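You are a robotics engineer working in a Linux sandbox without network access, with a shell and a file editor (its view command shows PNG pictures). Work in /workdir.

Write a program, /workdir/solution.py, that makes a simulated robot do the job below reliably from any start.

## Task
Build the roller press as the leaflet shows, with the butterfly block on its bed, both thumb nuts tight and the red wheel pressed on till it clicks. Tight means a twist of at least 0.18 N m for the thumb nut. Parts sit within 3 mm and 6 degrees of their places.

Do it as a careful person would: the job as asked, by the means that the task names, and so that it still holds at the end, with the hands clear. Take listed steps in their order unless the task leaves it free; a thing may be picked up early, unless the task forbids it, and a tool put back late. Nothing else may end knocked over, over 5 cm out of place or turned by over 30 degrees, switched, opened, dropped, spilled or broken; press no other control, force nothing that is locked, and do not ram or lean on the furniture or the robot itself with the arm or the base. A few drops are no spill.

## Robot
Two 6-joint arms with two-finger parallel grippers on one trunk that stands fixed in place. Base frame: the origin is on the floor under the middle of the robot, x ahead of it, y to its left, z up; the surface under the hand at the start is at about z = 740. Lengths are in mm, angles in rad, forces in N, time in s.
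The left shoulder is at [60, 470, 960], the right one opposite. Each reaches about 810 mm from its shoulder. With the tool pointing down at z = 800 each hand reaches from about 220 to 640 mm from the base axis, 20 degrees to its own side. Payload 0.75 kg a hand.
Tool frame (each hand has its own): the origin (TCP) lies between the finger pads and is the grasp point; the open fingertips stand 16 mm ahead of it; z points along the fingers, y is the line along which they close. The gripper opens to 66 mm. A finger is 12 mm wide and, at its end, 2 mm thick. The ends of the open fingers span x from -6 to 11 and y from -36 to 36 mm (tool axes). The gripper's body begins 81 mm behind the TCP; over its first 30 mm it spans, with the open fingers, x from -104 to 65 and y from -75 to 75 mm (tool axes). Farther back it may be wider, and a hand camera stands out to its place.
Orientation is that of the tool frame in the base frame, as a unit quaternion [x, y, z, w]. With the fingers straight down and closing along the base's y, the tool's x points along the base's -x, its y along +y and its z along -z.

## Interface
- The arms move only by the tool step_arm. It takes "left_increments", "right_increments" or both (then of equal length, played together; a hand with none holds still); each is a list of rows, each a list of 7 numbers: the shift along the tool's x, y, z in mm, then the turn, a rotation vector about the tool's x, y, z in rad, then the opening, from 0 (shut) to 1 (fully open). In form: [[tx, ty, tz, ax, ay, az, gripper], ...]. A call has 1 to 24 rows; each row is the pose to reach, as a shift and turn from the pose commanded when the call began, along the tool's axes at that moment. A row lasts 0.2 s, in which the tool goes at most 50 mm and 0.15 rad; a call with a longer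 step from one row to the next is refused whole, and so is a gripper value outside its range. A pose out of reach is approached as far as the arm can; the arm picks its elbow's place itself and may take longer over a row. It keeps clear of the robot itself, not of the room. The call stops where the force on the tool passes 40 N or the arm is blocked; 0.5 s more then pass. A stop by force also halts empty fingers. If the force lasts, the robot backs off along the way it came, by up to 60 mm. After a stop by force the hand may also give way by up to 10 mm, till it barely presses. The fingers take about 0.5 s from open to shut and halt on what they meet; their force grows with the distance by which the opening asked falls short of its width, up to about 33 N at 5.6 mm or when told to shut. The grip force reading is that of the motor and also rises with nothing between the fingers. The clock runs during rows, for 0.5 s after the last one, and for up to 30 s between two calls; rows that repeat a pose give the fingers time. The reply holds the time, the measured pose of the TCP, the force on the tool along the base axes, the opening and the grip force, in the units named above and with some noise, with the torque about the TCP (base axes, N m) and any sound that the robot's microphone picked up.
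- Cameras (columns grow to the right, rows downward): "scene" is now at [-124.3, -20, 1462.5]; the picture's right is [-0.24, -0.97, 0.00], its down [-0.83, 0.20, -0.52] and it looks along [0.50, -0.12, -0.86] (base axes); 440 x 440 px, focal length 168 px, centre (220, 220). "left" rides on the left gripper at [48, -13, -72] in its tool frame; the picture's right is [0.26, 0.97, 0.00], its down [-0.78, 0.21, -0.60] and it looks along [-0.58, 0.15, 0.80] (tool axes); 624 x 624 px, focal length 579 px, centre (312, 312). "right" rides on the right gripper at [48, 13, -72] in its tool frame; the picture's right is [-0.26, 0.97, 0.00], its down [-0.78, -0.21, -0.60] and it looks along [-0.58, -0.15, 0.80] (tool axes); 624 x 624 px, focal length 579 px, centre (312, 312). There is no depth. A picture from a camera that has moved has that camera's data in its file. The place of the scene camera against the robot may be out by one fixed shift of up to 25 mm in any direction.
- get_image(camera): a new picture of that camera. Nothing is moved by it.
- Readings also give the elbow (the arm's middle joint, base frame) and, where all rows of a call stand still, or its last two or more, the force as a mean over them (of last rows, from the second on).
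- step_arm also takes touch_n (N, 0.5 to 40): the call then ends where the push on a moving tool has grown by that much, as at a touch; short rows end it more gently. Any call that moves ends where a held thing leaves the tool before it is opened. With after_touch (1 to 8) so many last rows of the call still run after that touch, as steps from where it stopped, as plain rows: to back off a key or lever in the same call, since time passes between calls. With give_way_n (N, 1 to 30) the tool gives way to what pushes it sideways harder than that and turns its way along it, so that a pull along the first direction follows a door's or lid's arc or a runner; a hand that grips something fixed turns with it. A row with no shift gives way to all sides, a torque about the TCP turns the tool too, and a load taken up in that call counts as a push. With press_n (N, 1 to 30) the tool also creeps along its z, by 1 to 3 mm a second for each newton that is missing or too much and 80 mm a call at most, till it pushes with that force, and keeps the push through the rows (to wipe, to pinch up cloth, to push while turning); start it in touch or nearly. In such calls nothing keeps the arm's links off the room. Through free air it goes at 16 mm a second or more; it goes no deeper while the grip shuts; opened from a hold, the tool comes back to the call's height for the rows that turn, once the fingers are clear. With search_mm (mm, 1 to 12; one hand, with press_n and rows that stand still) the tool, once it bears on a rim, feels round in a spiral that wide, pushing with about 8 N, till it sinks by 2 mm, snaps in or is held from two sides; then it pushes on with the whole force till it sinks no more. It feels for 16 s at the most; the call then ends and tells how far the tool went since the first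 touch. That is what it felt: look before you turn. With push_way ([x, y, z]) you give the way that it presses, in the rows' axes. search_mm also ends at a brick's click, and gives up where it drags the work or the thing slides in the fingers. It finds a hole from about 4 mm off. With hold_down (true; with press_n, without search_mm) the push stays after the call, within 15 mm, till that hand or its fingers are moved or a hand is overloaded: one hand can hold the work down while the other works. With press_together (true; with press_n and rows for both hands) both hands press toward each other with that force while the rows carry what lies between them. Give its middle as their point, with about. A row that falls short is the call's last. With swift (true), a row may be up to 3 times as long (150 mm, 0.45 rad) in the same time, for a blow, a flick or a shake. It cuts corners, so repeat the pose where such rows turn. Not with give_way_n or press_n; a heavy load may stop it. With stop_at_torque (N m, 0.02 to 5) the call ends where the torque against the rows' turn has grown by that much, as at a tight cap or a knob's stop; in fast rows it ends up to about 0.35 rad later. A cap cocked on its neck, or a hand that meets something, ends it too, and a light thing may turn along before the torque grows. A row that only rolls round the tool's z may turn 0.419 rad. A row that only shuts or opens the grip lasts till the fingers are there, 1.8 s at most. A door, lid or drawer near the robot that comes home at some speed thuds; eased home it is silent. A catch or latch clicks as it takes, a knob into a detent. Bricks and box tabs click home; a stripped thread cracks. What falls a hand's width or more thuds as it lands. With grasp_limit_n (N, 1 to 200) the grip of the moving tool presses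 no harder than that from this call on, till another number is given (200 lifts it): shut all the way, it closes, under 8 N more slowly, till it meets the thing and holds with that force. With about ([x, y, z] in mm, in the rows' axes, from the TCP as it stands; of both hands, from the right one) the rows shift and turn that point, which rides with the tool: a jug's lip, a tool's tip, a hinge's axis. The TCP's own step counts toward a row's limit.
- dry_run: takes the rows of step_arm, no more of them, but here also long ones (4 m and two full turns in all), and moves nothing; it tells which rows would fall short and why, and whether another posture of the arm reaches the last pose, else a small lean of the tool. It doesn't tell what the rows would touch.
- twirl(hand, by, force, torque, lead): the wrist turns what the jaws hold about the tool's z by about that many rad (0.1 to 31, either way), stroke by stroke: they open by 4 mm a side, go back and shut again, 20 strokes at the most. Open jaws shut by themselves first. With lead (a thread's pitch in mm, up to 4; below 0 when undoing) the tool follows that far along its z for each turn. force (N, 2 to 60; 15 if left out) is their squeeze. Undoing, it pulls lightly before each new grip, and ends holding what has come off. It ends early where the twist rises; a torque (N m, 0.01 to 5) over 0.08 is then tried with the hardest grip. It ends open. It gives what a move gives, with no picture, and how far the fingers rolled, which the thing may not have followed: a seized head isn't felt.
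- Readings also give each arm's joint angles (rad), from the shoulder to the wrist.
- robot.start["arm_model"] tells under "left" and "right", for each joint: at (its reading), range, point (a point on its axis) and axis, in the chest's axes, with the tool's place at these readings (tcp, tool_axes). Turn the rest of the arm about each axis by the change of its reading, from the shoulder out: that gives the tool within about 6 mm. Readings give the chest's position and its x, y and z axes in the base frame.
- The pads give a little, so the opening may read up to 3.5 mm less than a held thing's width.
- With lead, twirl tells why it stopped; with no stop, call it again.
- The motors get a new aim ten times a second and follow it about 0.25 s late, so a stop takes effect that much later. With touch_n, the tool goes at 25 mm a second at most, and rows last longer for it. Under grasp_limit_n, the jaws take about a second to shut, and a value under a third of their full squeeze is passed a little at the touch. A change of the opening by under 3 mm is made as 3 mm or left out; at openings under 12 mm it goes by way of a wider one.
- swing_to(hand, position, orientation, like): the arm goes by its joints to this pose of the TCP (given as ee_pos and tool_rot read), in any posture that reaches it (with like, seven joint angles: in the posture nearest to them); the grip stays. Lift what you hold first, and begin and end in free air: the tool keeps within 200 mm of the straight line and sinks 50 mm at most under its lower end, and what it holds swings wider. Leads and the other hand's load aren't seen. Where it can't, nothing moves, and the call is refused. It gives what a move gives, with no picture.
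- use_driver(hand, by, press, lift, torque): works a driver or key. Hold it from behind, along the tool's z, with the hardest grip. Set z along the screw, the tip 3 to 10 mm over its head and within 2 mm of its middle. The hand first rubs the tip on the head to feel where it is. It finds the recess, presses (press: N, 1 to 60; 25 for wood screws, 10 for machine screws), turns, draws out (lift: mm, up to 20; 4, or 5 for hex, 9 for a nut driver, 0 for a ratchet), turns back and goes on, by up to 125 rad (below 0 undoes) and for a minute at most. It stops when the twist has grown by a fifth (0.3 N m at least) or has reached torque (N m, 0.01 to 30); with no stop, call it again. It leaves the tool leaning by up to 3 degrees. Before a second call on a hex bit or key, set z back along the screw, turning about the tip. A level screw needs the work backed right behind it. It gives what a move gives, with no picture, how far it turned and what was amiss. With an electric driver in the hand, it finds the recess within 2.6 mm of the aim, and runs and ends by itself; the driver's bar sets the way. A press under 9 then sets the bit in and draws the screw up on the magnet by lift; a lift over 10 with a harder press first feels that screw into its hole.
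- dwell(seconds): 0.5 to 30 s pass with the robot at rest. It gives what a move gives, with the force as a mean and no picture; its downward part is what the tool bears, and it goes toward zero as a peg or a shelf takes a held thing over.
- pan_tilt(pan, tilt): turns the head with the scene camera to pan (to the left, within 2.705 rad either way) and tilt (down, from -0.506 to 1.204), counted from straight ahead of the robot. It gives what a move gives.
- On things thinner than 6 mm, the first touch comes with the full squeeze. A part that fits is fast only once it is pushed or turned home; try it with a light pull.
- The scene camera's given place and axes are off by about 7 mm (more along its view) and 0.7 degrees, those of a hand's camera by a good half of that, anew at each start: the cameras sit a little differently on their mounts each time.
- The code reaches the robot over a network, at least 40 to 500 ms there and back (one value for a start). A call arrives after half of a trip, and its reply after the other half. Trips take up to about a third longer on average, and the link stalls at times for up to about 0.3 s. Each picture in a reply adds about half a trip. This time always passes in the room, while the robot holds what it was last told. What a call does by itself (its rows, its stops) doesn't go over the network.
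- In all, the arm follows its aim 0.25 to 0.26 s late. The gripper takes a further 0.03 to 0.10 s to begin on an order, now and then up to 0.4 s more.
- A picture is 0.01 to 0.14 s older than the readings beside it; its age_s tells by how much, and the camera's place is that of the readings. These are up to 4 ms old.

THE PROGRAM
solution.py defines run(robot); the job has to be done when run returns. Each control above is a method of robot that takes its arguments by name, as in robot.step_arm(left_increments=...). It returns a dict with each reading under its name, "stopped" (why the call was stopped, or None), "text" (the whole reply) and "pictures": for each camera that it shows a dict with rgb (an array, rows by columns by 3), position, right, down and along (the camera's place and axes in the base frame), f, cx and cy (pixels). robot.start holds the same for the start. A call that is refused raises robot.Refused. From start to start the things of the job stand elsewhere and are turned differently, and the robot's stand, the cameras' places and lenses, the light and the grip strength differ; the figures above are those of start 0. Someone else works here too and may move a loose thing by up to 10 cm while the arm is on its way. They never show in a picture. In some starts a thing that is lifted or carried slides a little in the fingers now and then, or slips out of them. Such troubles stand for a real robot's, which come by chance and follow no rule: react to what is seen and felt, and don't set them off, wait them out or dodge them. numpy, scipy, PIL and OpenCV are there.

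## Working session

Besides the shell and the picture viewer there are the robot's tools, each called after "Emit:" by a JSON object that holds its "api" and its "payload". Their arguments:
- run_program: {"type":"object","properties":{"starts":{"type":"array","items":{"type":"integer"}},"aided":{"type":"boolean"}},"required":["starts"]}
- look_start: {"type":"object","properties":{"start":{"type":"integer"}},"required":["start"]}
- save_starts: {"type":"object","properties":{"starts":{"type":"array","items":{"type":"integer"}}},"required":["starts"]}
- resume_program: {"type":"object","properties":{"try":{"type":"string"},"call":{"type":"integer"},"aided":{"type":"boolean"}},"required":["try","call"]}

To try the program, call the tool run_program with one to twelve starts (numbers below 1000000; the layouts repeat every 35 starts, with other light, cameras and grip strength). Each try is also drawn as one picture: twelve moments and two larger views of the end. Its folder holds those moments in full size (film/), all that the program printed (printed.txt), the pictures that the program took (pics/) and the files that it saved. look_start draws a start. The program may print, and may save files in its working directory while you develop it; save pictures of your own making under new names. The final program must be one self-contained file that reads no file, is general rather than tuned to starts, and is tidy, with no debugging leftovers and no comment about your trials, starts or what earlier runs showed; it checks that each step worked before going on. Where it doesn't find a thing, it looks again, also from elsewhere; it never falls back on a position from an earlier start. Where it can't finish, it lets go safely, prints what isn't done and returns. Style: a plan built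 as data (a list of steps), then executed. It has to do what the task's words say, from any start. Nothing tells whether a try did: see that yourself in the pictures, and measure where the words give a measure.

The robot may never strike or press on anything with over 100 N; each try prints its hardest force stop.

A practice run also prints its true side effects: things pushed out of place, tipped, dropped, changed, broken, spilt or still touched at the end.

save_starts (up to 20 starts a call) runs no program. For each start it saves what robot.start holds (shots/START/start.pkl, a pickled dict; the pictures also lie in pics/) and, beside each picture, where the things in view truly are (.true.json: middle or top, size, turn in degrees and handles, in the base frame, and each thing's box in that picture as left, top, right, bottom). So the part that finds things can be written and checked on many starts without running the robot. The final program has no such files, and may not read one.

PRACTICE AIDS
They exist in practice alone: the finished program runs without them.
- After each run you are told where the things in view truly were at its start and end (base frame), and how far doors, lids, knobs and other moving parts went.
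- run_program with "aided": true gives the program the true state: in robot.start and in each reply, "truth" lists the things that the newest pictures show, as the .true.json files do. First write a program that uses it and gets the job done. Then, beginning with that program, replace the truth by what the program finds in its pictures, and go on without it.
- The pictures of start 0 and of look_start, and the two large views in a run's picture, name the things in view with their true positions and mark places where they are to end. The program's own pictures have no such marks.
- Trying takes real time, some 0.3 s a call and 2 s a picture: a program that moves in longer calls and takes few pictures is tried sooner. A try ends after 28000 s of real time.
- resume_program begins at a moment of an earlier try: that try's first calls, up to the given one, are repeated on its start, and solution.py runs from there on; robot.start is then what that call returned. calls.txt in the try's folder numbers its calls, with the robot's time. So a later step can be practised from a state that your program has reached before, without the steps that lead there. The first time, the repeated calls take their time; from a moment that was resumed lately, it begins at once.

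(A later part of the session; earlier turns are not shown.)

Emit:
{"api": "run_program", "payload": {"starts": [89,91,92,93,94,95,97,98,99,101,102,113]}}

```text
start 89: the program ran to its end; ended at 2488 s after 1407 calls; force stops 0; side effects: none; picture: runs/033_start89/film.png
truly, at the start (base frame, mm): press base middle [516.0, -42.0, 805.0], turned 48.0 degrees; slotted cheek middle [566.0, 327.0, 796.0], turned -98.0 degrees; brass bearing middle [318.0, 249.0, 756.0], turned -150.0 degrees; pressure block middle [356.0, -308.0, 759.0], turned -100.0 degrees; bed rest middle [568.0, 165.0, 777.0], turned -98.0 degrees; slotted cheek middle [557.0, 263.0, 796.0], turned -98.0 degrees; brass bearing middle [304.0, 194.0, 756.0], turned 172.0 degrees; pressure block middle [367.0, -393.0, 759.0], turned 115.0 degrees; bed rest middle [514.0, 173.0, 777.0], turned -98.0 degrees; drive roller middle [463.0, 273.0, 761.0], turned 171.0 degrees; top roller middle [406.0, 300.0, 761.0], turned 172.0 degrees; press bed middle [497.0, -245.0, 759.0], turned -90.0 degrees; butterfly printing block middle [729.0, -389.0, 747.0], turned -86.0 degrees; press bridge middle [497.0, -332.0, 758.0], turned 0.0 degrees; hand wheel middle [383.0, 178.0, 771.0], turned 158.0 degrees; fittings board middle [452.0, -330.0, 746.0], turned -90.0 degrees
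truly, at the end (base frame, mm): press base middle [360.0, -58.0, 805.0], turned -17.0 degrees; slotted cheek middle [405.0, -73.0, 800.0], turned 162.0 degrees; brass bearing middle [405.0, -72.0, 786.0], turned -17.0 degrees; pressure block middle [315.0, -44.0, 835.0], turned -18.0 degrees; bed rest middle [345.0, -106.0, 781.0], turned -17.0 degrees; slotted cheek middle [315.0, -44.0, 800.0], turned -17.0 degrees; brass bearing middle [315.0, -44.0, 786.0], turned -17.0 degrees; pressure block middle [405.0, -72.0, 835.0], turned -18.0 degrees; bed rest middle [375.0, -10.0, 781.0], turned 163.0 degrees; drive roller middle [376.0, -63.0, 790.0], turned -107.0 degrees; top roller middle [362.0, -58.0, 828.0], turned 75.0 degrees; press bed middle [361.0, -59.0, 811.0], turned -18.0 degrees; butterfly printing block middle [344.0, -112.0, 820.0], turned -18.0 degrees; press bridge middle [359.0, -59.0, 855.0], turned -17.0 degrees; thumb nut middle [430.0, -63.0, 867.0], turned 15.0 degrees; thumb nut middle [290.0, -53.0, 867.0], turned -176.0 degrees
Trying again: the bearing lies otherwise than it seemed
Trying again: the pressure block does not sit right
left: 0

start 91: the program ran to its end; ended at 2402 s after 1457 calls; force stops 0; side effects: none; picture: runs/033_start91/film.png
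truly, at the start (base frame, mm): press base middle [499.0, -59.0, 805.0], turned -34.0 degrees; slotted cheek middle [568.0, 317.0, 796.0], turned -102.0 degrees; brass bearing middle [309.0, 340.0, 754.0], turned -42.0 degrees; pressure block middle [424.0, -494.0, 753.0], turned -115.0 degrees; bed rest middle [561.0, 155.0, 777.0], turned -102.0 degrees; slotted cheek middle [555.0, 253.0, 796.0], turned -102.0 degrees; brass bearing middle [305.0, 190.0, 756.0], turned -126.0 degrees; pressure block middle [520.0, -513.0, 753.0], turned -42.0 degrees; bed rest middle [507.0, 166.0, 777.0], turned -102.0 degrees; drive roller middle [462.0, 269.0, 761.0], turned 168.0 degrees; top roller middle [406.0, 299.0, 761.0], turned 169.0 degrees; press bed middle [475.0, -223.0, 758.0], turned -95.0 degrees; butterfly printing block middle [547.0, -443.0, 753.0], turned 163.0 degrees; press bridge middle [497.0, -332.0, 758.0], turned 0.0 degrees; thumb nut middle [352.0, -409.0, 753.0], turned -169.0 degrees; hand wheel middle [377.0, 178.0, 771.0], turned 155.0 degrees
truly, at the end (base frame, mm): press base middle [365.0, -36.0, 805.0], turned 58.0 degrees; slotted cheek middle [340.0, -76.0, 800.0], turned 58.0 degrees; brass bearing middle [339.0, -76.0, 786.0], turned 57.0 degrees; pressure block middle [391.0, 4.0, 835.0], turned -122.0 degrees; slotted cheek middle [390.0, 4.0, 800.0], turned -122.0 degrees; brass bearing middle [391.0, 4.0, 786.0], turned 57.0 degrees; pressure block middle [340.0, -76.0, 835.0], turned -122.0 degrees; bed rest middle [322.0, -9.0, 781.0], turned -122.0 degrees; drive roller middle [375.0, -20.0, 790.0], turned -33.0 degrees; top roller middle [364.0, -38.0, 828.0], turned -30.0 degrees; press bed middle [366.0, -36.0, 811.0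], turned 57.0 degrees; butterfly printing block middle [413.0, -67.0, 820.0], turned 58.0 degrees; press bridge middle [365.0, -35.0, 855.0], turned 57.0 degrees; thumb nut middle [388.0, 30.0, 867.0], turned 73.0 degrees; thumb nut middle [342.0, -102.0, 867.0], turned 170.0 degrees; hand wheel middle [415.0, 43.0, 790.0], turned -33.0 degrees
Trying again: stopped in row 5 (right hand): the held thing left the tool; the commanded pose is now the measured one
Trying again: stopped in row 24 (left hand): the held thing left the tool; the commanded pose is now the measured one
Trying again: the wheel lies otherwise than it seemed
Trying again: the wheel lies otherwise than it seemed
Trying again: stopped in row 3 (left hand): the arm was blocked; the commanded pose is now the measured one
Trying again: stopped in row 1 (left hand): the arm was blocked; the commanded pose is now the measured one
Trying again: stopped in row 3 (left hand): the arm was blocked; the commanded pose is now the measured one
left: 0

start 92: the program ran to its end; ended at 2329 s after 1218 calls; force stops 0; side effects: none; picture: runs/033_start92/film.png
truly, at the start (base frame, mm): press base middle [507.0, -49.0, 805.0], turned -135.0 degrees; slotted cheek middle [552.0, 320.0, 796.0], turned -90.0 degrees; brass bearing middle [461.0, 142.0, 756.0], turned 178.0 degrees; pressure block middle [402.0, -477.0, 753.0], turned 12.0 degrees; bed rest middle [577.0, 160.0, 777.0], turned -90.0 degrees; slotted cheek middle [552.0, 255.0, 796.0], turned -90.0 degrees; brass bearing middle [292.0, 335.0, 753.0], turned 178.0 degrees; pressure block middle [470.0, -462.0, 756.0], turned 25.0 degrees; bed rest middle [522.0, 160.0, 777.0], turned -90.0 degrees; drive roller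 middle [457.0, 252.0, 761.0], turned 179.0 degrees; top roller middle [397.0, 270.0, 761.0], turned -180.0 degrees; press bed middle [497.0, -245.0, 759.0], turned -90.0 degrees; butterfly printing block middle [523.0, -462.0, 752.0], turned -100.0 degrees; press bridge middle [497.0, -332.0, 758.0], turned 0.0 degrees; thumb nut middle [365.0, -279.0, 753.0], turned -64.0 degrees; thumb nut middle [346.0, -177.0, 747.0], turned 46.0 degrees
truly, at the end (base frame, mm): press base middle [336.0, -38.0, 805.0], turned -82.0 degrees; slotted cheek middle [342.0, -85.0, 800.0], turned 98.0 degrees; pressure block middle [329.0, 8.0, 835.0], turned 98.0 degrees; bed rest middle [287.0, -45.0, 781.0], turned -82.0 degrees; slotted cheek middle [329.0, 9.0, 800.0], turned 98.0 degrees; brass bearing middle [329.0, 8.0, 786.0], turned 98.0 degrees; bed rest middle [386.0, -31.0, 781.0], turned -82.0 degrees; drive roller middle [338.0, -55.0, 790.0], turned 8.0 degrees; top roller middle [336.0, -39.0, 828.0], turned 10.0 degrees; press bed middle [335.0, -39.0, 811.0], turned -82.0 degrees; butterfly printing block middle [279.0, -47.0, 820.0], turned -82.0 degrees; press bridge middle [336.0, -39.0, 855.0], turned -82.0 degrees; thumb nut middle [361.0, -103.0, 867.0], turned -11.0 degrees; thumb nut middle [310.0, 27.0, 867.0], turned 102.0 degrees; hand wheel middle [348.0, -129.0, 790.0], turned 8.0 degrees; fittings board middle [452.0, -330.0, 746.0], turned -90.0 degrees
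Trying again: the arm fell short of its pose
left: 0

start 93: the program ran to its end; ended at 1998 s after 1165 calls; force stops 0; side effects: none; picture: runs/033_start93/film.png
truly, at the start (base frame, mm): press base middle [425.0, -31.0, 805.0], turned -25.0 degrees; slotted cheek middle [552.0, 320.0, 796.0], turned -90.0 degrees; brass bearing middle [338.0, 341.0, 756.0], turned -126.0 degrees; pressure block middle [373.0, -505.0, 753.0], turned 133.0 degrees; bed rest middle [577.0, 160.0, 777.0], turned -90.0 degrees; slotted cheek middle [552.0, 255.0, 796.0], turned -90.0 degrees; brass bearing middle [355.0, 236.0, 756.0], turned -17.0 degrees; pressure block middle [376.0, -333.0, 759.0], turned -149.0 degrees; bed rest middle [522.0, 160.0, 777.0], turned -90.0 degrees; drive roller middle [457.0, 252.0, 761.0], turned 180.0 degrees; top roller middle [397.0, 270.0, 761.0], turned -179.0 degrees; press bed middle [510.0, -224.0, 758.0], turned 92.0 degrees; butterfly printing block middle [571.0, -473.0, 751.0], turned 132.0 degrees; press bridge middle [497.0, -332.0, 758.0], turned 0.0 degrees; thumb nut middle [458.0, -501.0, 747.0], turned 15.0 degrees; hand wheel middle [392.0, 146.0, 771.0], turned 167.0 degrees
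truly, at the end (base frame, mm): press base middle [360.0, -45.0, 805.0], turned -61.0 degrees; slotted cheek middle [337.0, -4.0, 800.0], turned -61.0 degrees; brass bearing middle [382.0, -87.0, 786.0], turned -62.0 degrees; pressure block middle [383.0, -86.0, 835.0], turned -61.0 degrees; bed rest middle [316.0, -69.0, 781.0], turned -61.0 degrees; slotted cheek middle [382.0, -86.0, 800.0], turned -61.0 degrees; brass bearing middle [337.0, -4.0, 786.0], turned 118.0 degrees; pressure block middle [337.0, -4.0, 835.0], turned 119.0 degrees; drive roller middle [367.0, -60.0, 790.0], turned 28.0 degrees; top roller middle [360.0, -45.0, 828.0], turned -154.0 degrees; press bed middle [359.0, -44.0, 811.0], turned -61.0 degrees; butterfly printing block middle [310.0, -71.0, 820.0], turned -61.0 degrees; press bridge middle [359.0, -46.0, 855.0], turned -61.0 degrees; thumb nut middle [313.0, 7.0, 867.0], turned 146.0 degrees; thumb nut middle [406.0, -97.0, 867.0], turned -144.0 degrees; hand wheel middle [403.0, -126.0, 790.0], turned 28.0 degrees
Trying again: the thumb nut lies otherwise than it seemed
Trying again: stopped in row 4 (right hand): the arm was blocked; the commanded pose is now the measured one
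left: 0

start 94: the program ran to its end; ended at 1765 s after 1165 calls; force stops 0; side effects: none; picture: runs/033_start94/film.png
truly, at the start (base frame, mm): press base middle [508.0, -49.0, 805.0], turned 57.0 degrees; slotted cheek middle [552.0, 320.0, 796.0], turned -90.0 degrees; brass bearing middle [330.0, 354.0, 756.0], turned -90.0 degrees; pressure block middle [384.0, -397.0, 759.0], turned -118.0 degrees; bed rest middle [577.0, 160.0, 777.0], turned -90.0 degrees; slotted cheek middle [552.0, 255.0, 796.0], turned -90.0 degrees; brass bearing middle [322.0, 233.0, 756.0], turned 127.0 degrees; pressure block middle [354.0, -173.0, 753.0], turned -26.0 degrees; bed rest middle [522.0, 160.0, 777.0], turned -90.0 degrees; drive roller middle [457.0, 252.0, 761.0], turned 180.0 degrees; top roller middle [397.0, 270.0, 761.0], turned -179.0 degrees; press bed middle [480.0, -255.0, 759.0], turned -96.0 degrees; butterfly printing block middle [556.0, -458.0, 753.0], turned -11.0 degrees; press bridge middle [497.0, -332.0, 758.0], turned 0.0 degrees; thumb nut middle [435.0, -506.0, 747.0], turned -115.0 degrees; thumb nut middle [477.0, -419.0, 753.0], turned -17.0 degrees
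truly, at the end (base frame, mm): press base middle [348.0, -29.0, 805.0], turned 90.0 degrees; slotted cheek middle [348.0, -76.0, 800.0], turned 90.0 degrees; slotted cheek middle [349.0, 18.0, 800.0], turned -90.0 degrees; bed rest middle [298.0, -28.0, 781.0], turned -91.0 degrees; drive roller middle [348.0, -11.0, 790.0], turned 0.0 degrees; top roller middle [348.0, -30.0, 828.0], turned 180.0 degrees; press bed middle [347.0, -28.0, 811.0], turned 89.0 degrees; butterfly printing block middle [403.0, -28.0, 820.0], turned 89.0 degrees; press bridge middle [349.0, -28.0, 855.0], turned 90.0 degrees; thumb nut middle [333.0, 39.0, 867.0], turned 74.0 degrees; thumb nut middle [364.0, -97.0, 867.0], turned 121.0 degrees; hand wheel middle [348.0, 64.0, 790.0], turned 180.0 degrees; fittings board middle [452.0, -330.0, 746.0], turned -90.0 degrees; roller board middle [451.0, 230.0, 747.0], turned -90.0 degrees
Trying again: stopped in row 8 (left hand): the held thing left the tool; the commanded pose is now the measured one
left: 0

start 95: the program ran to its end; ended at 2577 s after 1298 calls; force stops 0; side effects: none; picture: runs/033_start95/film.png
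truly, at the start (base frame, mm): press base middle [544.0, -81.0, 805.0], turned 77.0 degrees; slotted cheek middle [542.0, 351.0, 796.0], turned -88.0 degrees; brass bearing middle [341.0, 363.0, 756.0], turned -139.0 degrees; pressure block middle [410.0, -173.0, 753.0], turned 136.0 degrees; bed rest middle [573.0, 192.0, 777.0], turned -88.0 degrees; slotted cheek middle [544.0, 286.0, 796.0], turned -88.0 degrees; brass bearing middle [310.0, 139.0, 756.0], turned 90.0 degrees; pressure block middle [338.0, -250.0, 759.0], turned 33.0 degrees; bed rest middle [518.0, 190.0, 777.0], turned -88.0 degrees; drive roller middle [450.0, 279.0, 761.0], turned -179.0 degrees; top roller middle [389.0, 295.0, 761.0], turned -177.0 degrees; press bed middle [497.0, -245.0, 759.0], turned -90.0 degrees; butterfly printing block middle [610.0, -408.0, 752.0], turned -57.0 degrees; press bridge middle [497.0, -332.0, 758.0], turned 0.0 degrees; thumb nut middle [393.0, -467.0, 751.0], turned -139.0 degrees; thumb nut middle [490.0, -517.0, 747.0], turned -170.0 degrees
truly, at the end (base frame, mm): press base middle [340.0, -22.0, 805.0], turned 84.0 degrees; slotted cheek middle [336.0, -69.0, 800.0], turned 84.0 degrees; bed rest middle [390.0, -27.0, 781.0], turned -96.0 degrees; slotted cheek middle [345.0, 25.0, 800.0], turned -96.0 degrees; brass bearing middle [346.0, 24.0, 786.0], turned 84.0 degrees; pressure block middle [345.0, 25.0, 835.0], turned -96.0 degrees; bed rest middle [291.0, -17.0, 781.0], turned -96.0 degrees; drive roller middle [342.0, -5.0, 790.0], turned -6.0 degrees; top roller middle [341.0, -23.0, 828.0], turned -2.0 degrees; press bed middle [340.0, -21.0, 811.0], turned 84.0 degrees; butterfly printing block middle [395.0, -27.0, 820.0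], turned 84.0 degrees; press bridge middle [341.0, -21.0, 855.0], turned 84.0 degrees; thumb nut middle [350.0, -91.0, 867.0], turned 17.0 degrees; thumb nut middle [331.0, 47.0, 867.0], turned -16.0 degrees; hand wheel middle [350.0, 70.0, 790.0], turned 174.0 degrees; fittings board middle [452.0, -330.0, 746.0], turned -90.0 degrees
Trying again: the cheek has slid in the fingers
Trying again: stopped in row 4 (left hand): the held thing left the tool; the commanded pose is now the measured one
Trying again: the top roller does not sit right
Trying again: stopped in row 5 (right hand): the held thing left the tool; the commanded pose is now the measured one
Trying again: a pose is out of reach
Trying again: stopped in row 5 (left hand): the held thing left the tool; the commanded pose is now the measured one
Trying again: the thumb nut is not where it was
left: 0

start 97: the program ran to its end; ended at 1995 s after 1176 calls; force stops 0; side effects: none; picture: runs/033_start97/film.png
truly, at the start (base frame, mm): press base middle [453.0, -51.0, 805.0], turned 142.0 degrees; slotted cheek middle [552.0, 320.0, 796.0], turned -90.0 degrees; brass bearing middle [442.0, 366.0, 753.0], turned 116.0 degrees; pressure block middle [423.0, -517.0, 753.0], turned 124.0 degrees; bed rest middle [577.0, 160.0, 777.0], turned -90.0 degrees; slotted cheek middle [552.0, 255.0, 796.0], turned -90.0 degrees; brass bearing middle [333.0, 181.0, 756.0], turned -94.0 degrees; pressure block middle [375.0, -372.0, 759.0], turned -125.0 degrees; bed rest middle [522.0, 160.0, 777.0], turned -90.0 degrees; drive roller middle [457.0, 252.0, 761.0], turned 179.0 degrees; top roller middle [397.0, 270.0, 761.0], turned -179.0 degrees; press bed middle [495.0,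 -230.0, 759.0], turned -91.0 degrees; butterfly printing block middle [603.0, -406.0, 752.0], turned -73.0 degrees; press bridge middle [493.0, -317.0, 758.0], turned -1.0 degrees; thumb nut middle [362.0, -239.0, 753.0], turned -46.0 degrees; hand wheel middle [392.0, 146.0, 771.0], turned 166.0 degrees
truly, at the end (base frame, mm): press base middle [353.0, -35.0, 805.0], turned 102.0 degrees; slotted cheek middle [364.0, -81.0, 800.0], turned 102.0 degrees; brass bearing middle [343.0, 11.0, 786.0], turned -78.0 degrees; pressure block middle [343.0, 11.0, 835.0], turned -78.0 degrees; bed rest middle [402.0, -24.0, 781.0], turned -78.0 degrees; slotted cheek middle [344.0, 11.0, 800.0], turned 102.0 degrees; bed rest middle [304.0, -45.0, 781.0], turned 102.0 degrees; drive roller middle [350.0, -18.0, 790.0], turned 1.0 degrees; top roller middle [353.0, -35.0, 828.0], turned -168.0 degrees; press bed middle [352.0, -34.0, 811.0], turned 102.0 degrees; butterfly printing block middle [407.0, -23.0, 820.0], turned 102.0 degrees; press bridge middle [354.0, -35.0, 855.0], turned 102.0 degrees; thumb nut middle [383.0, -98.0, 867.0], turned 2.0 degrees; thumb nut middle [324.0, 28.0, 867.0], turned 76.0 degrees; hand wheel middle [334.0, 55.0, 790.0], turned -168.0 degrees; fittings board middle [448.0, -314.0, 746.0], turned -91.0 degrees
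Trying again: the bearing lies otherwise than it seemed
Trying again: the thumb nut lies otherwise than it seemed
Trying again: the thumb nut lies otherwise than it seemed
Trying again: the thumb nut lies otherwise than it seemed
Trying again: the thumb nut lies otherwise than it seemed
left: 0

start 98: the program ran to its end; ended at 2224 s after 1199 calls; force stops 0; side effects: none; picture: runs/033_start98/film.png
truly, at the start (base frame, mm): press base middle [424.0, -57.0, 805.0], turned -42.0 degrees; slotted cheek middle [540.0, 328.0, 796.0], turned -87.0 degrees; brass bearing middle [310.0, 344.0, 756.0], turned -57.0 degrees; pressure block middle [434.0, -514.0, 753.0], turned 73.0 degrees; bed rest middle [574.0, 169.0, 777.0], turned -87.0 degrees; slotted cheek middle [544.0, 263.0, 796.0], turned -87.0 degrees; brass bearing middle [297.0, 298.0, 756.0], turned -75.0 degrees; pressure block middle [354.0, -414.0, 759.0], turned -62.0 degrees; bed rest middle [519.0, 166.0, 777.0], turned -87.0 degrees; drive roller middle [449.0, 254.0, 761.0], turned -177.0 degrees; top roller middle [388.0, 268.0, 761.0], turned -176.0 degrees; press bed middle [471.0, -231.0, 759.0], turned -88.0 degrees; butterfly printing block middle [643.0, -462.0, 747.0], turned 36.0 degrees; press bridge middle [475.0, -318.0, 758.0], turned 2.0 degrees; thumb nut middle [342.0, -241.0, 753.0], turned -80.0 degrees; thumb nut middle [507.0, -495.0, 747.0], turned -8.0 degrees
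truly, at the end (base frame, mm): press base middle [342.0, -36.0, 805.0], turned -69.0 degrees; slotted cheek middle [325.0, 8.0, 800.0], turned -69.0 degrees; bed rest middle [296.0, -54.0, 781.0], turned -69.0 degrees; slotted cheek middle [359.0, -80.0, 800.0], turned -69.0 degrees; brass bearing middle [325.0, 7.0, 786.0], turned -68.0 degrees; drive roller middle [348.0, -52.0, 790.0], turned -159.0 degrees; top roller middle [342.0, -36.0, 828.0], turned -158.0 degrees; press bed middle [342.0, -36.0, 811.0], turned -69.0 degrees; butterfly printing block middle [291.0, -56.0, 820.0], turned -69.0 degrees; press bridge middle [342.0, -36.0, 855.0], turned -69.0 degrees; thumb nut middle [382.0, -94.0, 867.0], turned 47.0 degrees; thumb nut middle [303.0, 21.0, 867.0], turned 163.0 degrees; hand wheel middle [375.0, -121.0, 790.0], turned 22.0 degrees; fittings board middle [430.0, -318.0, 746.0], turned -88.0 degrees; roller board middle [446.0, 232.0, 747.0], turned -87.0 degrees
left: 0

start 99: the program ran to its end; ended at 2315 s after 1198 calls; force stops 0; side effects: none; picture: runs/033_start99/film.png
truly, at the start (base frame, mm): press base middle [423.0, -56.0, 805.0], turned 79.0 degrees; slotted cheek middle [552.0, 320.0, 796.0], turned -90.0 degrees; brass bearing middle [293.0, 185.0, 753.0], turned 89.0 degrees; pressure block middle [353.0, -387.0, 759.0], turned -6.0 degrees; bed rest middle [577.0, 160.0, 777.0], turned -90.0 degrees; slotted cheek middle [552.0, 255.0, 796.0], turned -90.0 degrees; brass bearing middle [479.0, 144.0, 756.0], turned 90.0 degrees; pressure block middle [509.0, -496.0, 753.0], turned -94.0 degrees; bed rest middle [522.0, 160.0, 777.0], turned -90.0 degrees; drive roller middle [457.0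, 252.0, 761.0], turned 179.0 degrees; top roller middle [397.0, 270.0, 761.0], turned -180.0 degrees; press bed middle [507.0, -238.0, 759.0], turned -92.0 degrees; butterfly printing block middle [564.0, -472.0, 750.0], turned 105.0 degrees; press bridge middle [503.0, -325.0, 758.0], turned -2.0 degrees; thumb nut middle [427.0, -442.0, 753.0], turned -151.0 degrees; thumb nut middle [363.0, -434.0, 753.0], turned -178.0 degrees
truly, at the end (base frame, mm): press base middle [331.0, -27.0, 805.0], turned 91.0 degrees; slotted cheek middle [332.0, -74.0, 800.0], turned 91.0 degrees; brass bearing middle [331.0, 20.0, 786.0], turned 91.0 degrees; bed rest middle [381.0, -25.0, 781.0], turned -89.0 degrees; slotted cheek middle [331.0, 20.0, 800.0], turned -89.0 degrees; pressure block middle [331.0, 20.0, 835.0], turned -89.0 degrees; bed rest middle [281.0, -27.0, 781.0], turned -89.0 degrees; drive roller middle [331.0, -10.0, 790.0], turned 1.0 degrees; top roller middle [332.0, -26.0, 828.0], turned -179.0 degrees; press bed middle [332.0, -26.0, 811.0], turned 91.0 degrees; butterfly printing block middle [388.0, -25.0, 820.0], turned 91.0 degrees; press bridge middle [332.0, -26.0, 855.0], turned 91.0 degrees; thumb nut middle [314.0, 41.0, 867.0], turned 48.0 degrees; thumb nut middle [348.0, -94.0, 867.0], turned -129.0 degrees; hand wheel middle [330.0, 65.0, 790.0], turned -179.0 degrees; fittings board middle [458.0, -321.0, 746.0], turned -92.0 degrees
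Trying again: stopped in row 5 (left hand): the held thing left the tool; the commanded pose is now the measured one
Trying again: stopped in row 19 (right hand): the held thing left the tool; the commanded pose is now the measured one
left: 0

start 101: the program ran to its end; ended at 2384 s after 1371 calls; force stops 0; side effects: none; picture: runs/033_start101/film.png
truly, at the start (base frame, mm): press base middle [462.0, -46.0, 805.0], turned 115.0 degrees; slotted cheek middle [502.0, 320.0, 796.0], turned -90.0 degrees; brass bearing middle [367.0, 366.0, 753.0], turned -47.0 degrees; pressure block middle [290.0, -397.0, 759.0], turned -87.0 degrees; bed rest middle [527.0, 160.0, 777.0], turned -90.0 degrees; slotted cheek middle [502.0, 255.0, 796.0], turned -90.0 degrees; brass bearing middle [458.0, 363.0, 754.0], turned 16.0 degrees; pressure block middle [335.0, -346.0, 759.0], turned -166.0 degrees; bed rest middle [472.0, 160.0, 777.0], turned -90.0 degrees; drive roller middle [407.0, 252.0, 761.0], turned 179.0 degrees; top roller middle [347.0, 270.0, 761.0], turned -179.0 degrees; press bed middle [401.0, -218.0, 757.0], turned -102.0 degrees; butterfly printing block middle [630.0, -355.0, 747.0], turned -147.0 degrees; press bridge middle [447.0, -332.0, 758.0], turned 0.0 degrees; thumb nut middle [320.0, -518.0, 747.0], turned 40.0 degrees; thumb nut middle [462.0, -506.0, 747.0], turned 71.0 degrees
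truly, at the end (base frame, mm): press base middle [313.0, -15.0, 805.0], turned 110.0 degrees; slotted cheek middle [298.0, 28.0, 800.0], turned -70.0 degrees; bed rest middle [360.0, 1.0, 781.0], turned 110.0 degrees; slotted cheek middle [330.0, -60.0, 800.0], turned 110.0 degrees; brass bearing middle [298.0, 28.0, 786.0], turned 110.0 degrees; pressure block middle [298.0, 29.0, 835.0], turned 110.0 degrees; bed rest middle [267.0, -33.0, 781.0], turned 110.0 degrees; drive roller middle [308.0, 1.0, 790.0], turned -161.0 degrees; top roller middle [314.0, -17.0, 828.0], turned -164.0 degrees; press bed middle [314.0, -15.0, 811.0], turned 110.0 degrees; butterfly printing block middle [366.0, 4.0, 820.0], turned 110.0 degrees; press bridge middle [313.0, -16.0, 855.0], turned 110.0 degrees; thumb nut middle [352.0, -74.0, 867.0], turned -170.0 degrees; thumb nut middle [275.0, 43.0, 867.0], turned 171.0 degrees; hand wheel middle [283.0, 72.0, 790.0], turned -161.0 degrees; fittings board middle [402.0, -330.0, 746.0], turned -90.0 degrees
Trying again: stopped in row 1 (right hand): the held thing left the tool; the commanded pose is now the measured one
Trying again: stopped in row 4 (left hand): the held thing left the tool; the commanded pose is now the measured one
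left: 0

start 102: the program ran to its end; ended at 2045 s after 1154 calls; force stops 0; side effects: none; picture: runs/033_start102/film.png
truly, at the start (base frame, mm): press base middle [518.0, -41.0, 805.0], turned -105.0 degrees; slotted cheek middle [581.0, 319.0, 796.0], turned -101.0 degrees; brass bearing middle [327.0, 233.0, 756.0], turned 157.0 degrees; pressure block middle [340.0, -336.0, 759.0], turned -85.0 degrees; bed rest middle [574.0, 157.0, 777.0], turned -101.0 degrees; slotted cheek middle [568.0, 255.0, 796.0], turned -101.0 degrees; brass bearing middle [439.0, 119.0, 754.0], turned 151.0 degrees; pressure block middle [396.0, -173.0, 753.0], turned 76.0 degrees; bed rest middle [520.0, 168.0, 777.0], turned -101.0 degrees; drive roller middle [475.0, 271.0, 761.0], turned 168.0 degrees; top roller middle [419.0, 300.0, 761.0], turned 169.0 degrees; press bed middle [526.0, -221.0, 758.0], turned 65.0 degrees; butterfly printing block middle [575.0, -464.0, 751.0], turned 94.0 degrees; press bridge middle [497.0, -332.0, 758.0], turned 0.0 degrees; thumb nut middle [340.0, -292.0, 753.0], turned 64.0 degrees; hand wheel middle [390.0, 179.0, 771.0], turned 155.0 degrees
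truly, at the end (base frame, mm): press base middle [335.0, 1.0, 805.0], turned 117.0 degrees; slotted cheek middle [314.0, 43.0, 800.0], turned -63.0 degrees; brass bearing middle [314.0, 43.0, 786.0], turned -64.0 degrees; bed rest middle [380.0, 24.0, 781.0], turned -63.0 degrees; slotted cheek middle [357.0, -41.0, 800.0], turned -63.0 degrees; pressure block middle [314.0, 44.0, 835.0], turned -63.0 degrees; drive roller middle [328.0, 17.0, 790.0], turned -154.0 degrees; top roller middle [336.0, 1.0, 828.0], turned -155.0 degrees; press bed middle [336.0, 2.0, 811.0], turned 117.0 degrees; butterfly printing block middle [386.0, 27.0, 820.0], turned 117.0 degrees; press bridge middle [335.0, 2.0, 855.0], turned -63.0 degrees; thumb nut middle [290.0, 55.0, 867.0], turned -90.0 degrees; thumb nut middle [380.0, -52.0, 867.0], turned 61.0 degrees; hand wheel middle [294.0, 84.0, 790.0], turned -154.0 degrees; fittings board middle [452.0, -330.0, 746.0], turned -90.0 degrees; roller board middle [466.0, 250.0, 747.0], turned -101.0 degrees
left: 0

start 113: the program ran to its end; ended at 2301 s after 1215 calls; force stops 0; side effects: none; picture: runs/033_start113/film.png
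truly, at the start (base frame, mm): press base middle [531.0, -43.0, 805.0], turned 157.0 degrees; slotted cheek middle [639.0, 348.0, 796.0], turned -86.0 degrees; brass bearing middle [491.0, 203.0, 756.0], turned 96.0 degrees; pressure block middle [456.0, -514.0, 753.0], turned -109.0 degrees; bed rest middle [675.0, 190.0, 777.0], turned -86.0 degrees; slotted cheek middle [643.0, 283.0, 796.0], turned -86.0 degrees; brass bearing middle [394.0, 133.0, 754.0], turned -108.0 degrees; pressure block middle [577.0, -182.0, 753.0], turned 48.0 degrees; bed rest middle [620.0, 186.0, 777.0], turned -86.0 degrees; drive roller middle [549.0, 273.0, 761.0], turned -177.0 degrees; top roller middle [488.0, 287.0, 761.0], turned -175.0 degrees; press bed middle [597.0, -245.0, 759.0], turned -90.0 degrees; butterfly printing block middle [665.0, -463.0, 752.0], turned 162.0 degrees; press bridge middle [597.0, -332.0, 758.0], turned 0.0 degrees; thumb nut middle [592.0, -449.0, 753.0], turned 22.0 degrees; thumb nut middle [453.0, -461.0, 752.0], turned 30.0 degrees
truly, at the end (base frame, mm): press base middle [432.0, -53.0, 805.0], turned 176.0 degrees; slotted cheek middle [479.0, -56.0, 800.0], turned 176.0 degrees; pressure block middle [386.0, -50.0, 835.0], turned -4.0 degrees; bed rest middle [436.0, -3.0, 781.0], turned 176.0 degrees; slotted cheek middle [386.0, -50.0, 800.0], turned 176.0 degrees; brass bearing middle [386.0, -50.0, 786.0], turned 176.0 degrees; bed rest middle [428.0, -103.0, 781.0], turned 176.0 degrees; drive roller middle [416.0, -52.0, 790.0], turned -94.0 degrees; top roller middle [431.0, -53.0, 828.0], turned -94.0 degrees; press bed middle [432.0, -53.0, 811.0], turned 175.0 degrees; butterfly printing block middle [436.0, 3.0,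 820.0], turned 175.0 degrees; press bridge middle [433.0, -54.0, 855.0], turned -5.0 degrees; thumb nut middle [363.0, -64.0, 868.0], turned 119.0 degrees; thumb nut middle [453.0, -461.0, 752.0], turned 30.0 degrees; hand wheel middle [491.0, 162.0, 771.0], turned 134.0 degrees; fittings board middle [552.0, -330.0, 746.0], turned -90.0 degrees
Trying again: the cheek has slid in the fingers
Trying again: no room to put the bearing in
Trying again: stopped in row 5 (right hand): the held thing left the tool; the commanded pose is now the measured one
Trying again: no room to put the thumb nut in
Trying again: no room to put the thumb nut in
Trying again: no room to put the thumb nut in
Trying again: no room to put the thumb nut in
Trying again: no room to put the thumb nut in
Trying again: no room to put the thumb nut in
Trying again: no room to put the thumb nut in
left: 5 fit the thumb nut
```

```bash
cd /workdir/dev; python3 sum.py 033 | cut -c1-420; for s in 89 91 113 93; do echo "== $s"; grep -E "DRAG|SITED|RETRIEVE|TROUBLE|SHOVED base" ../runs/033_start$s/log.txt | cut -c1-130 | head -24; done
```

```text
89 [('bearing', 0)]rrr^barrr^barr@651|che0 laa+|che1 la+|bea2 l!377|bea2 lra+|bea3 la+@1070|dri4 la+|bed5 la+|bed6 lra+|bed7 ra+|but8 ra+(-0.0 0.8 1.4)|bed7 |top9 la+|bed7 |pre10 ra+|top9 ^tor(0.6 1.3 1.2)|pre11 ra+!877|pre11 |top9 (1.3 0.9 0.8)|bri12 ra+|thu13 ra+ssssss(-0.0 0.1 1.3)|thu14 ra+sssssss|thu13 rs|thu14 rss|whe15 ra+laaaaa(-1.1 1.5 0.8)|bed7 (0.5 -1.8 0.2) T2477
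91 FFrrrrr@455|che0 la+|che1 la+|bea2 lra+^ch(0.5 0.4 1.3)|bea3 la+@736|dri4 la+(-1.6 -0.8 0.2)|bed5 la+|bed6 lrSaaa+|bed7 ra+|but8 ra+|bed7 |top9 la+|bed7 |pre10 ra+|top9 |pre11 ra+^pr(-0.8 1.1 1.4)|top9 |bri12 ra+|thu13 rla+ssssss(-0.3 -0.2 2.0)|thu14 r!945F|thu14 ra+sssssss|thu13 ls|thu14 rss|whe15 l!1215F|whe15 FFl!1266|whe15 l!1272|whe15 la+r!1311|whe15 lr!1358|whe15 lr!1404|whe15 la|bed7  T2392
92 FFFFrr!124@351|che0 la+|che1 la+|bea2 lra+|bea3 lla+@732|dri4 la+(1.6 0.2 0.3)|bed5 laaaa+|bed6 laaaa+|bed7 ra+|but8 ra+|bed7 |top9 la+|bed7 |pre10 ra+|top9 |pre11 ra+|top9 |bri12 ra+|thu13 ra+sssss(0.1 -0.0 2.1)|thu14 ra+sssssss|thu13 rss|thu14 lss|whe15 lra+la^draa|bed7  T2316
93 FFl@228|che0 la+|che1 la+|bea2 lra+|bea3 la+@521|dri4 la+|bed5 la+|bed6 la+|bed7 ra+|but8 ra+|bed7 |top9 la+|bed7 |pre10 ra^ch+|top9 |pre11 ra+|top9 r|bri12 ra+|thu13 ra+ssssss|thu14 r!781|thu14 ra+sssssss|thu13 rs|thu14 lss|whe15 lra+l!1093|whe15 raaaaa|bed7  T1987
94 Fr@215|che0 laa+|che1 la+|bea2 l!197F|bea2 FFla+|bea3 la+^be(-1.3 -0.3 -1.3)@580|dri4 la+|bed5 la+|bed6 laa+|bed7 ra+|but8 ra+|bed7 |top9 la+|bed7 |pre10 ra+|top9 |pre11 ra+S|top9 |bri12 ra+|thu13 ra+sssss(0.1 -0.7 2.2)|thu14 ra+sssssss|thu13 lss|thu14 rs|whe15 la+r^dra|bed7 ^bel(1.6 0.9 -0.5) T1748
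95 Fr@304|che0 lS!132|che0 a+|che1 la+|bea2 la+|bea3 l!239F|bea3 la+@641|dri4 la+|bed5 laa+|bed6 laa+^ba(1.7 0.9 -0.4)|bed7 ra+|but8 ra+(0.0 0.2 1.7)|bed7 |top9 lSa+!538|top9 (-1.9 -0.9 0.7)|bed7 |pre10 ra+^pr|top9 (-1.9 -0.4 0.9)|pre11 ra+|top9 (-1.5 -0.5 0.6)|bri12 r!644F|bri12 Fra+|thu13 r!711|thu13 rl!755F|thu13 Fla+ssssss|thu14 rF!946|thu14 ra+sssssss|thu13 lss|thu14 rsss|whe15 la+r^dra|bed7  T2563
97 Fll@258|che0 la+|che1 la+|bea2 la+|bea3 l!224|bea3 lr^cha+@602|dri4 la+|bed5 laa+|bed6 la+^be|bed7 ra+|but8 raa+(0.5 0.2 1.5)|bed7 r|top9 la+|bed7 |pre10 ra+^ch|top9 |pre11 ra+^ch|top9 |bri12 ra+|thu13 r!700|thu13 r!704|thu13 ra+ssssss(-0.1 0.2 1.3)|thu14 r!840|thu14 r!844|thu14 ra+sssssss|thu13 ls|thu14 r^bass|whe15 l^draaa+raa|bed7 ^be(-0.6 -2.3 1.3) T1981
98 ll^ba@265|che0 la+|che1 la+|bea2 lra+|bea3 la+@600|dri4 la+|bed5 laa+|bed6 laaaaaa+|bed7 ra+|but8 ra+|bed7 |top9 la+|bed7 |pre10 ra+|top9 |pre11 ra+|top9 |bri12 ra+|thu13 ra+ssssss(-0.1 0.5 1.3)|thu14 ra+sssssss|thu13 rs|thu14 rs|whe15 lr^ba^baa^dra^dra+laaaaa(-1.9 0.2 -0.6)|bed7  T2212
99 Fr@256|che0 la+|che1 l!142F|che1 la+|bea2 la+|bea3 la+@586|dri4 la+|bed5 laaaaa+|bed6 la+|bed7 ra+|but8 ra+(0.6 0.1 1.5)|bed7 ^be|top9 la+|bed7 |pre10 ra+|top9 |pre11 ra+|top9 r|bri12 ra+|thu13 ra+ssssss|thu14 r!849F|thu14 ra+sssssss|thu13 ls|thu14 rsss|whe15 la+r^draa^draaa|bed7  T2300
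101 r@244|che0 la+|che1 la+|bea2 l^cha^ch+|bea3 lra+@563|dri4 la+|bed5 laaa+|bed6 la+|bed7 ra+|but8 raaaaaaaa^beaa+|bed7 |top9 la+|bed7 |pre10 raa+^ch|top9 |pre11 ra+|top9 |bri12 ra+|thu13 ra+ssssss(0.0 0.4 1.7)|thu14 ra+ssssssss|thu13 rs^bas^bas|thu14 r!1200|thu14 rss|whe15 l^draa+r!1309F|whe15 laaa|bed7  T2372
102 [('bed rest', 1)]rrrr@473|che0 la+|che1 la+|bea2 la+|bea3 ra+@706|dri4 la+|bed5 la+|bed6 la+^be|bed7 ra+|but8 ra+|bed7 l|top9 la+|bed7 |pre10 raa+|top9 |pre11 raa+|top9 |bri12 ra+|thu13 ra+ssssss(0.2 0.2 1.5)|thu14 ra+sssssss|thu13 ls|thu14 rs|whe15 la+raa|bed7 (-0.1 -2.2 -0.2) T2032
113 Frl^ball@390|che0 la+|che1 lS!211|che1 ra+|bea2 la+|bea3 l^bal^bal^barr^ba@906!421|bea3 lra+r^bar^bar^ba@1171|dri4 la+|bed5 lr!616F|bed5 rra+|bed6 lla^ba+^ba|bed7 ra+(-0.1 -2.0 0.1)|but8 ra+(0.1 -0.0 1.5)|bed7 l|top9 la+(1.3 0.6 0.6)|bed7 |pre10 raa+|top9 (1.4 0.4 0.4)|pre11 raaa+|top9 (1.3 0.2 0.4)|bri12 ra+|thu13 ra+ssssss(-0.0 -0.2 1.6)|thu14 @2222!1170|thu14 @2232!1177|thu14 @2243!1184|thu14 @2254!1191|thu14 
== 89
[87 200] DRAG 514.6 -44.0 742.0 -0.0 0.0 47.7 to 320.2 -25.4 742.0 0.0 0.0 -90.0 30
[119 267] DRAG 351.0 -46.3 742.1 0.0 0.0 41.0 to 320.3 -26.0 742.1 0.0 0.0 -90.0 18
[141 322] DRAG 361.0 -52.1 742.0 -0.0 0.0 22.9 to 320.2 -26.2 742.0 0.0 0.0 -90.0 16
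[162 377]   SHOVED base 0.27->0.77
[165 384] DRAG 357.8 -51.1 741.9 -0.0 0.0 18.0 to 320.9 -25.8 741.9 0.0 0.0 -90.0 16
[188 439] DRAG 358.7 -53.3 742.0 0.0 0.0 11.4 to 321.1 -25.6 742.0 0.0 0.0 -90.0 15
[211 492] DRAG 361.8 -57.1 742.0 0.0 0.0 2.9 to 321.0 -25.9 742.0 0.0 0.0 -90.0 14
[231 540]   SHOVED base 0.29->0.79
[234 546] DRAG 360.1 -55.5 742.0 -0.0 0.0 -1.8 to 321.0 -25.8 742.0 0.0 0.0 -90.0 14
[257 598] DRAG 360.9 -59.3 742.0 -0.0 0.0 -10.0 to 321.0 -25.8 742.0 0.0 0.0 -90.0 13
[280 651] SITED 360.6 -60.1 742.0 0.0 0.0 -16.6
[377 821] TROUBLE the bearing lies otherwise than it seemed
[520 1070] SITED 360.3 -60.3 742.0 -0.0 0.0 -16.6
[877 1643] TROUBLE the pressure block does not sit right
== 91
[78 181] DRAG 499.3 -61.0 741.7 0.0 -0.0 -34.0 to 320.0 -27.2 741.7 0.0 0.0 90.0 27
[110 248] DRAG 362.8 -60.9 742.1 -0.0 -0.0 -37.6 to 320.3 -26.5 742.1 0.0 0.0 90.0 18
[133 298] DRAG 363.3 -60.1 742.0 -0.0 0.0 -23.2 to 320.7 -27.2 742.0 0.0 0.0 90.0 16
[157 351] DRAG 378.1 -57.8 742.0 0.0 0.0 9.0 to 320.6 -27.2 742.0 0.0 0.0 90.0 14
[181 402] DRAG 358.1 -48.0 742.0 0.0 -0.0 25.4 to 320.9 -27.1 742.0 0.0 0.0 90.0 10
[205 455] SITED 366.0 -37.2 742.0 -0.0 -0.0 58.0
[378 736] SITED 366.5 -37.4 741.9 0.0 -0.0 57.9
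[945 1587] TROUBLE stopped in row 5 (right hand): the held thing left the tool; the commanded pose is now the measured one
[1215 2010] TROUBLE stopped in row 24 (left hand): the held thing left the tool; the commanded pose is now the measured one
[1266 2076] TROUBLE the wheel lies otherwise than it seemed
[1272 2090] TROUBLE the wheel lies otherwise than it seemed
[1311 2153] TROUBLE stopped in row 3 (left hand): the arm was blocked; the commanded pose is now the measured one
[1358 2232] TROUBLE stopped in row 1 (left hand): the arm was blocked; the commanded pose is now the measured one
[1404 2308] TROUBLE stopped in row 3 (left hand): the arm was blocked; the commanded pose is now the measured one
== 113
[60 143] DRAG 531.6 -39.3 741.9 -0.0 0.0 157.0 to 446.5 -21.0 741.9 0.0 0.0 -106.6 17
[88 208] DRAG 454.4 -19.1 742.1 0.0 0.0 158.8 to 446.6 8.9 742.1 0.0 0.0 -92.4 14
[95 237]   SHOVED base 0.51->0.67
[117 280] DRAG 427.3 2.8 742.0 -0.0 0.0 -171.6 to 424.6 -0.6 742.0 0.0 0.0 -72.0 15
[141 332] DRAG 447.7 11.6 742.0 -0.0 0.0 -165.0 to 425.0 -1.3 742.0 0.0 0.0 -72.0 13
[167 390] SITED 447.3 -6.2 742.1 -0.0 -0.0 -119.7
[211 467] TROUBLE the cheek has slid in the fingers
[298 623] DRAG 447.1 -7.9 742.0 -0.0 0.0 -118.6 to 447.1 -7.9 742.0 0.0 0.0 150.8 10
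[320 677]   SHOVED base 0.40->0.81
[323 683] DRAG 459.8 3.7 742.0 0.0 -0.0 -140.3 to 446.6 -21.5 742.0 0.0 0.0 157.7 9
[345 732]   SHOVED base 0.26->0.79
[348 738] DRAG 450.1 -16.1 742.0 -0.0 -0.0 -133.9 to 446.6 -21.3 742.0 0.0 0.0 158.1 8
[369 790]   SHOVED base 0.34->0.70
[372 798] DRAG 462.1 -14.5 742.0 0.0 0.0 -149.7 to 403.4 -81.2 742.0 0.0 0.0 90.0 20
[399 858] DRAG 434.0 -53.9 742.1 0.0 0.0 -174.4 to 403.7 -80.9 742.1 0.0 0.0 90.0 15
[418 902]   SHOVED base 0.32->0.75
[421 906] SITED 432.5 -51.8 742.1 0.0 0.0 -178.4
[421 906] TROUBLE no room to put the bearing in
[482 1022] DRAG 432.5 -52.1 742.0 0.0 -0.0 -178.4 to 403.8 -51.3 742.0 0.0 0.0 90.0 14
[501 1069]   SHOVED base 0.43->0.76
[504 1072] DRAG 432.9 -50.9 741.9 -0.0 0.0 179.7 to 403.7 -51.3 741.9 0.0 0.0 90.0 14
[523 1117]   SHOVED base 0.39->0.75
[526 1120] DRAG 432.0 -50.5 741.8 0.0 0.0 177.4 to 403.5 -51.0 741.8 0.0 0.0 90.0 14
[545 1167]   SHOVED base 0.33->0.76
== 93
[63 156] DRAG 423.8 -31.0 742.1 -0.0 -0.0 -24.8 to 319.6 -23.8 742.1 0.0 0.0 -90.0 15
[94 228] SITED 358.9 -44.9 742.2 0.0 -0.0 -61.1
[263 521] SITED 359.0 -44.6 742.1 -0.0 -0.0 -61.1
[781 1349] TROUBLE the thumb nut lies otherwise than it seemed
[1093 1874] TROUBLE stopped in row 4 (right hand): the arm was blocked; the commanded pose is now the measured one
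```

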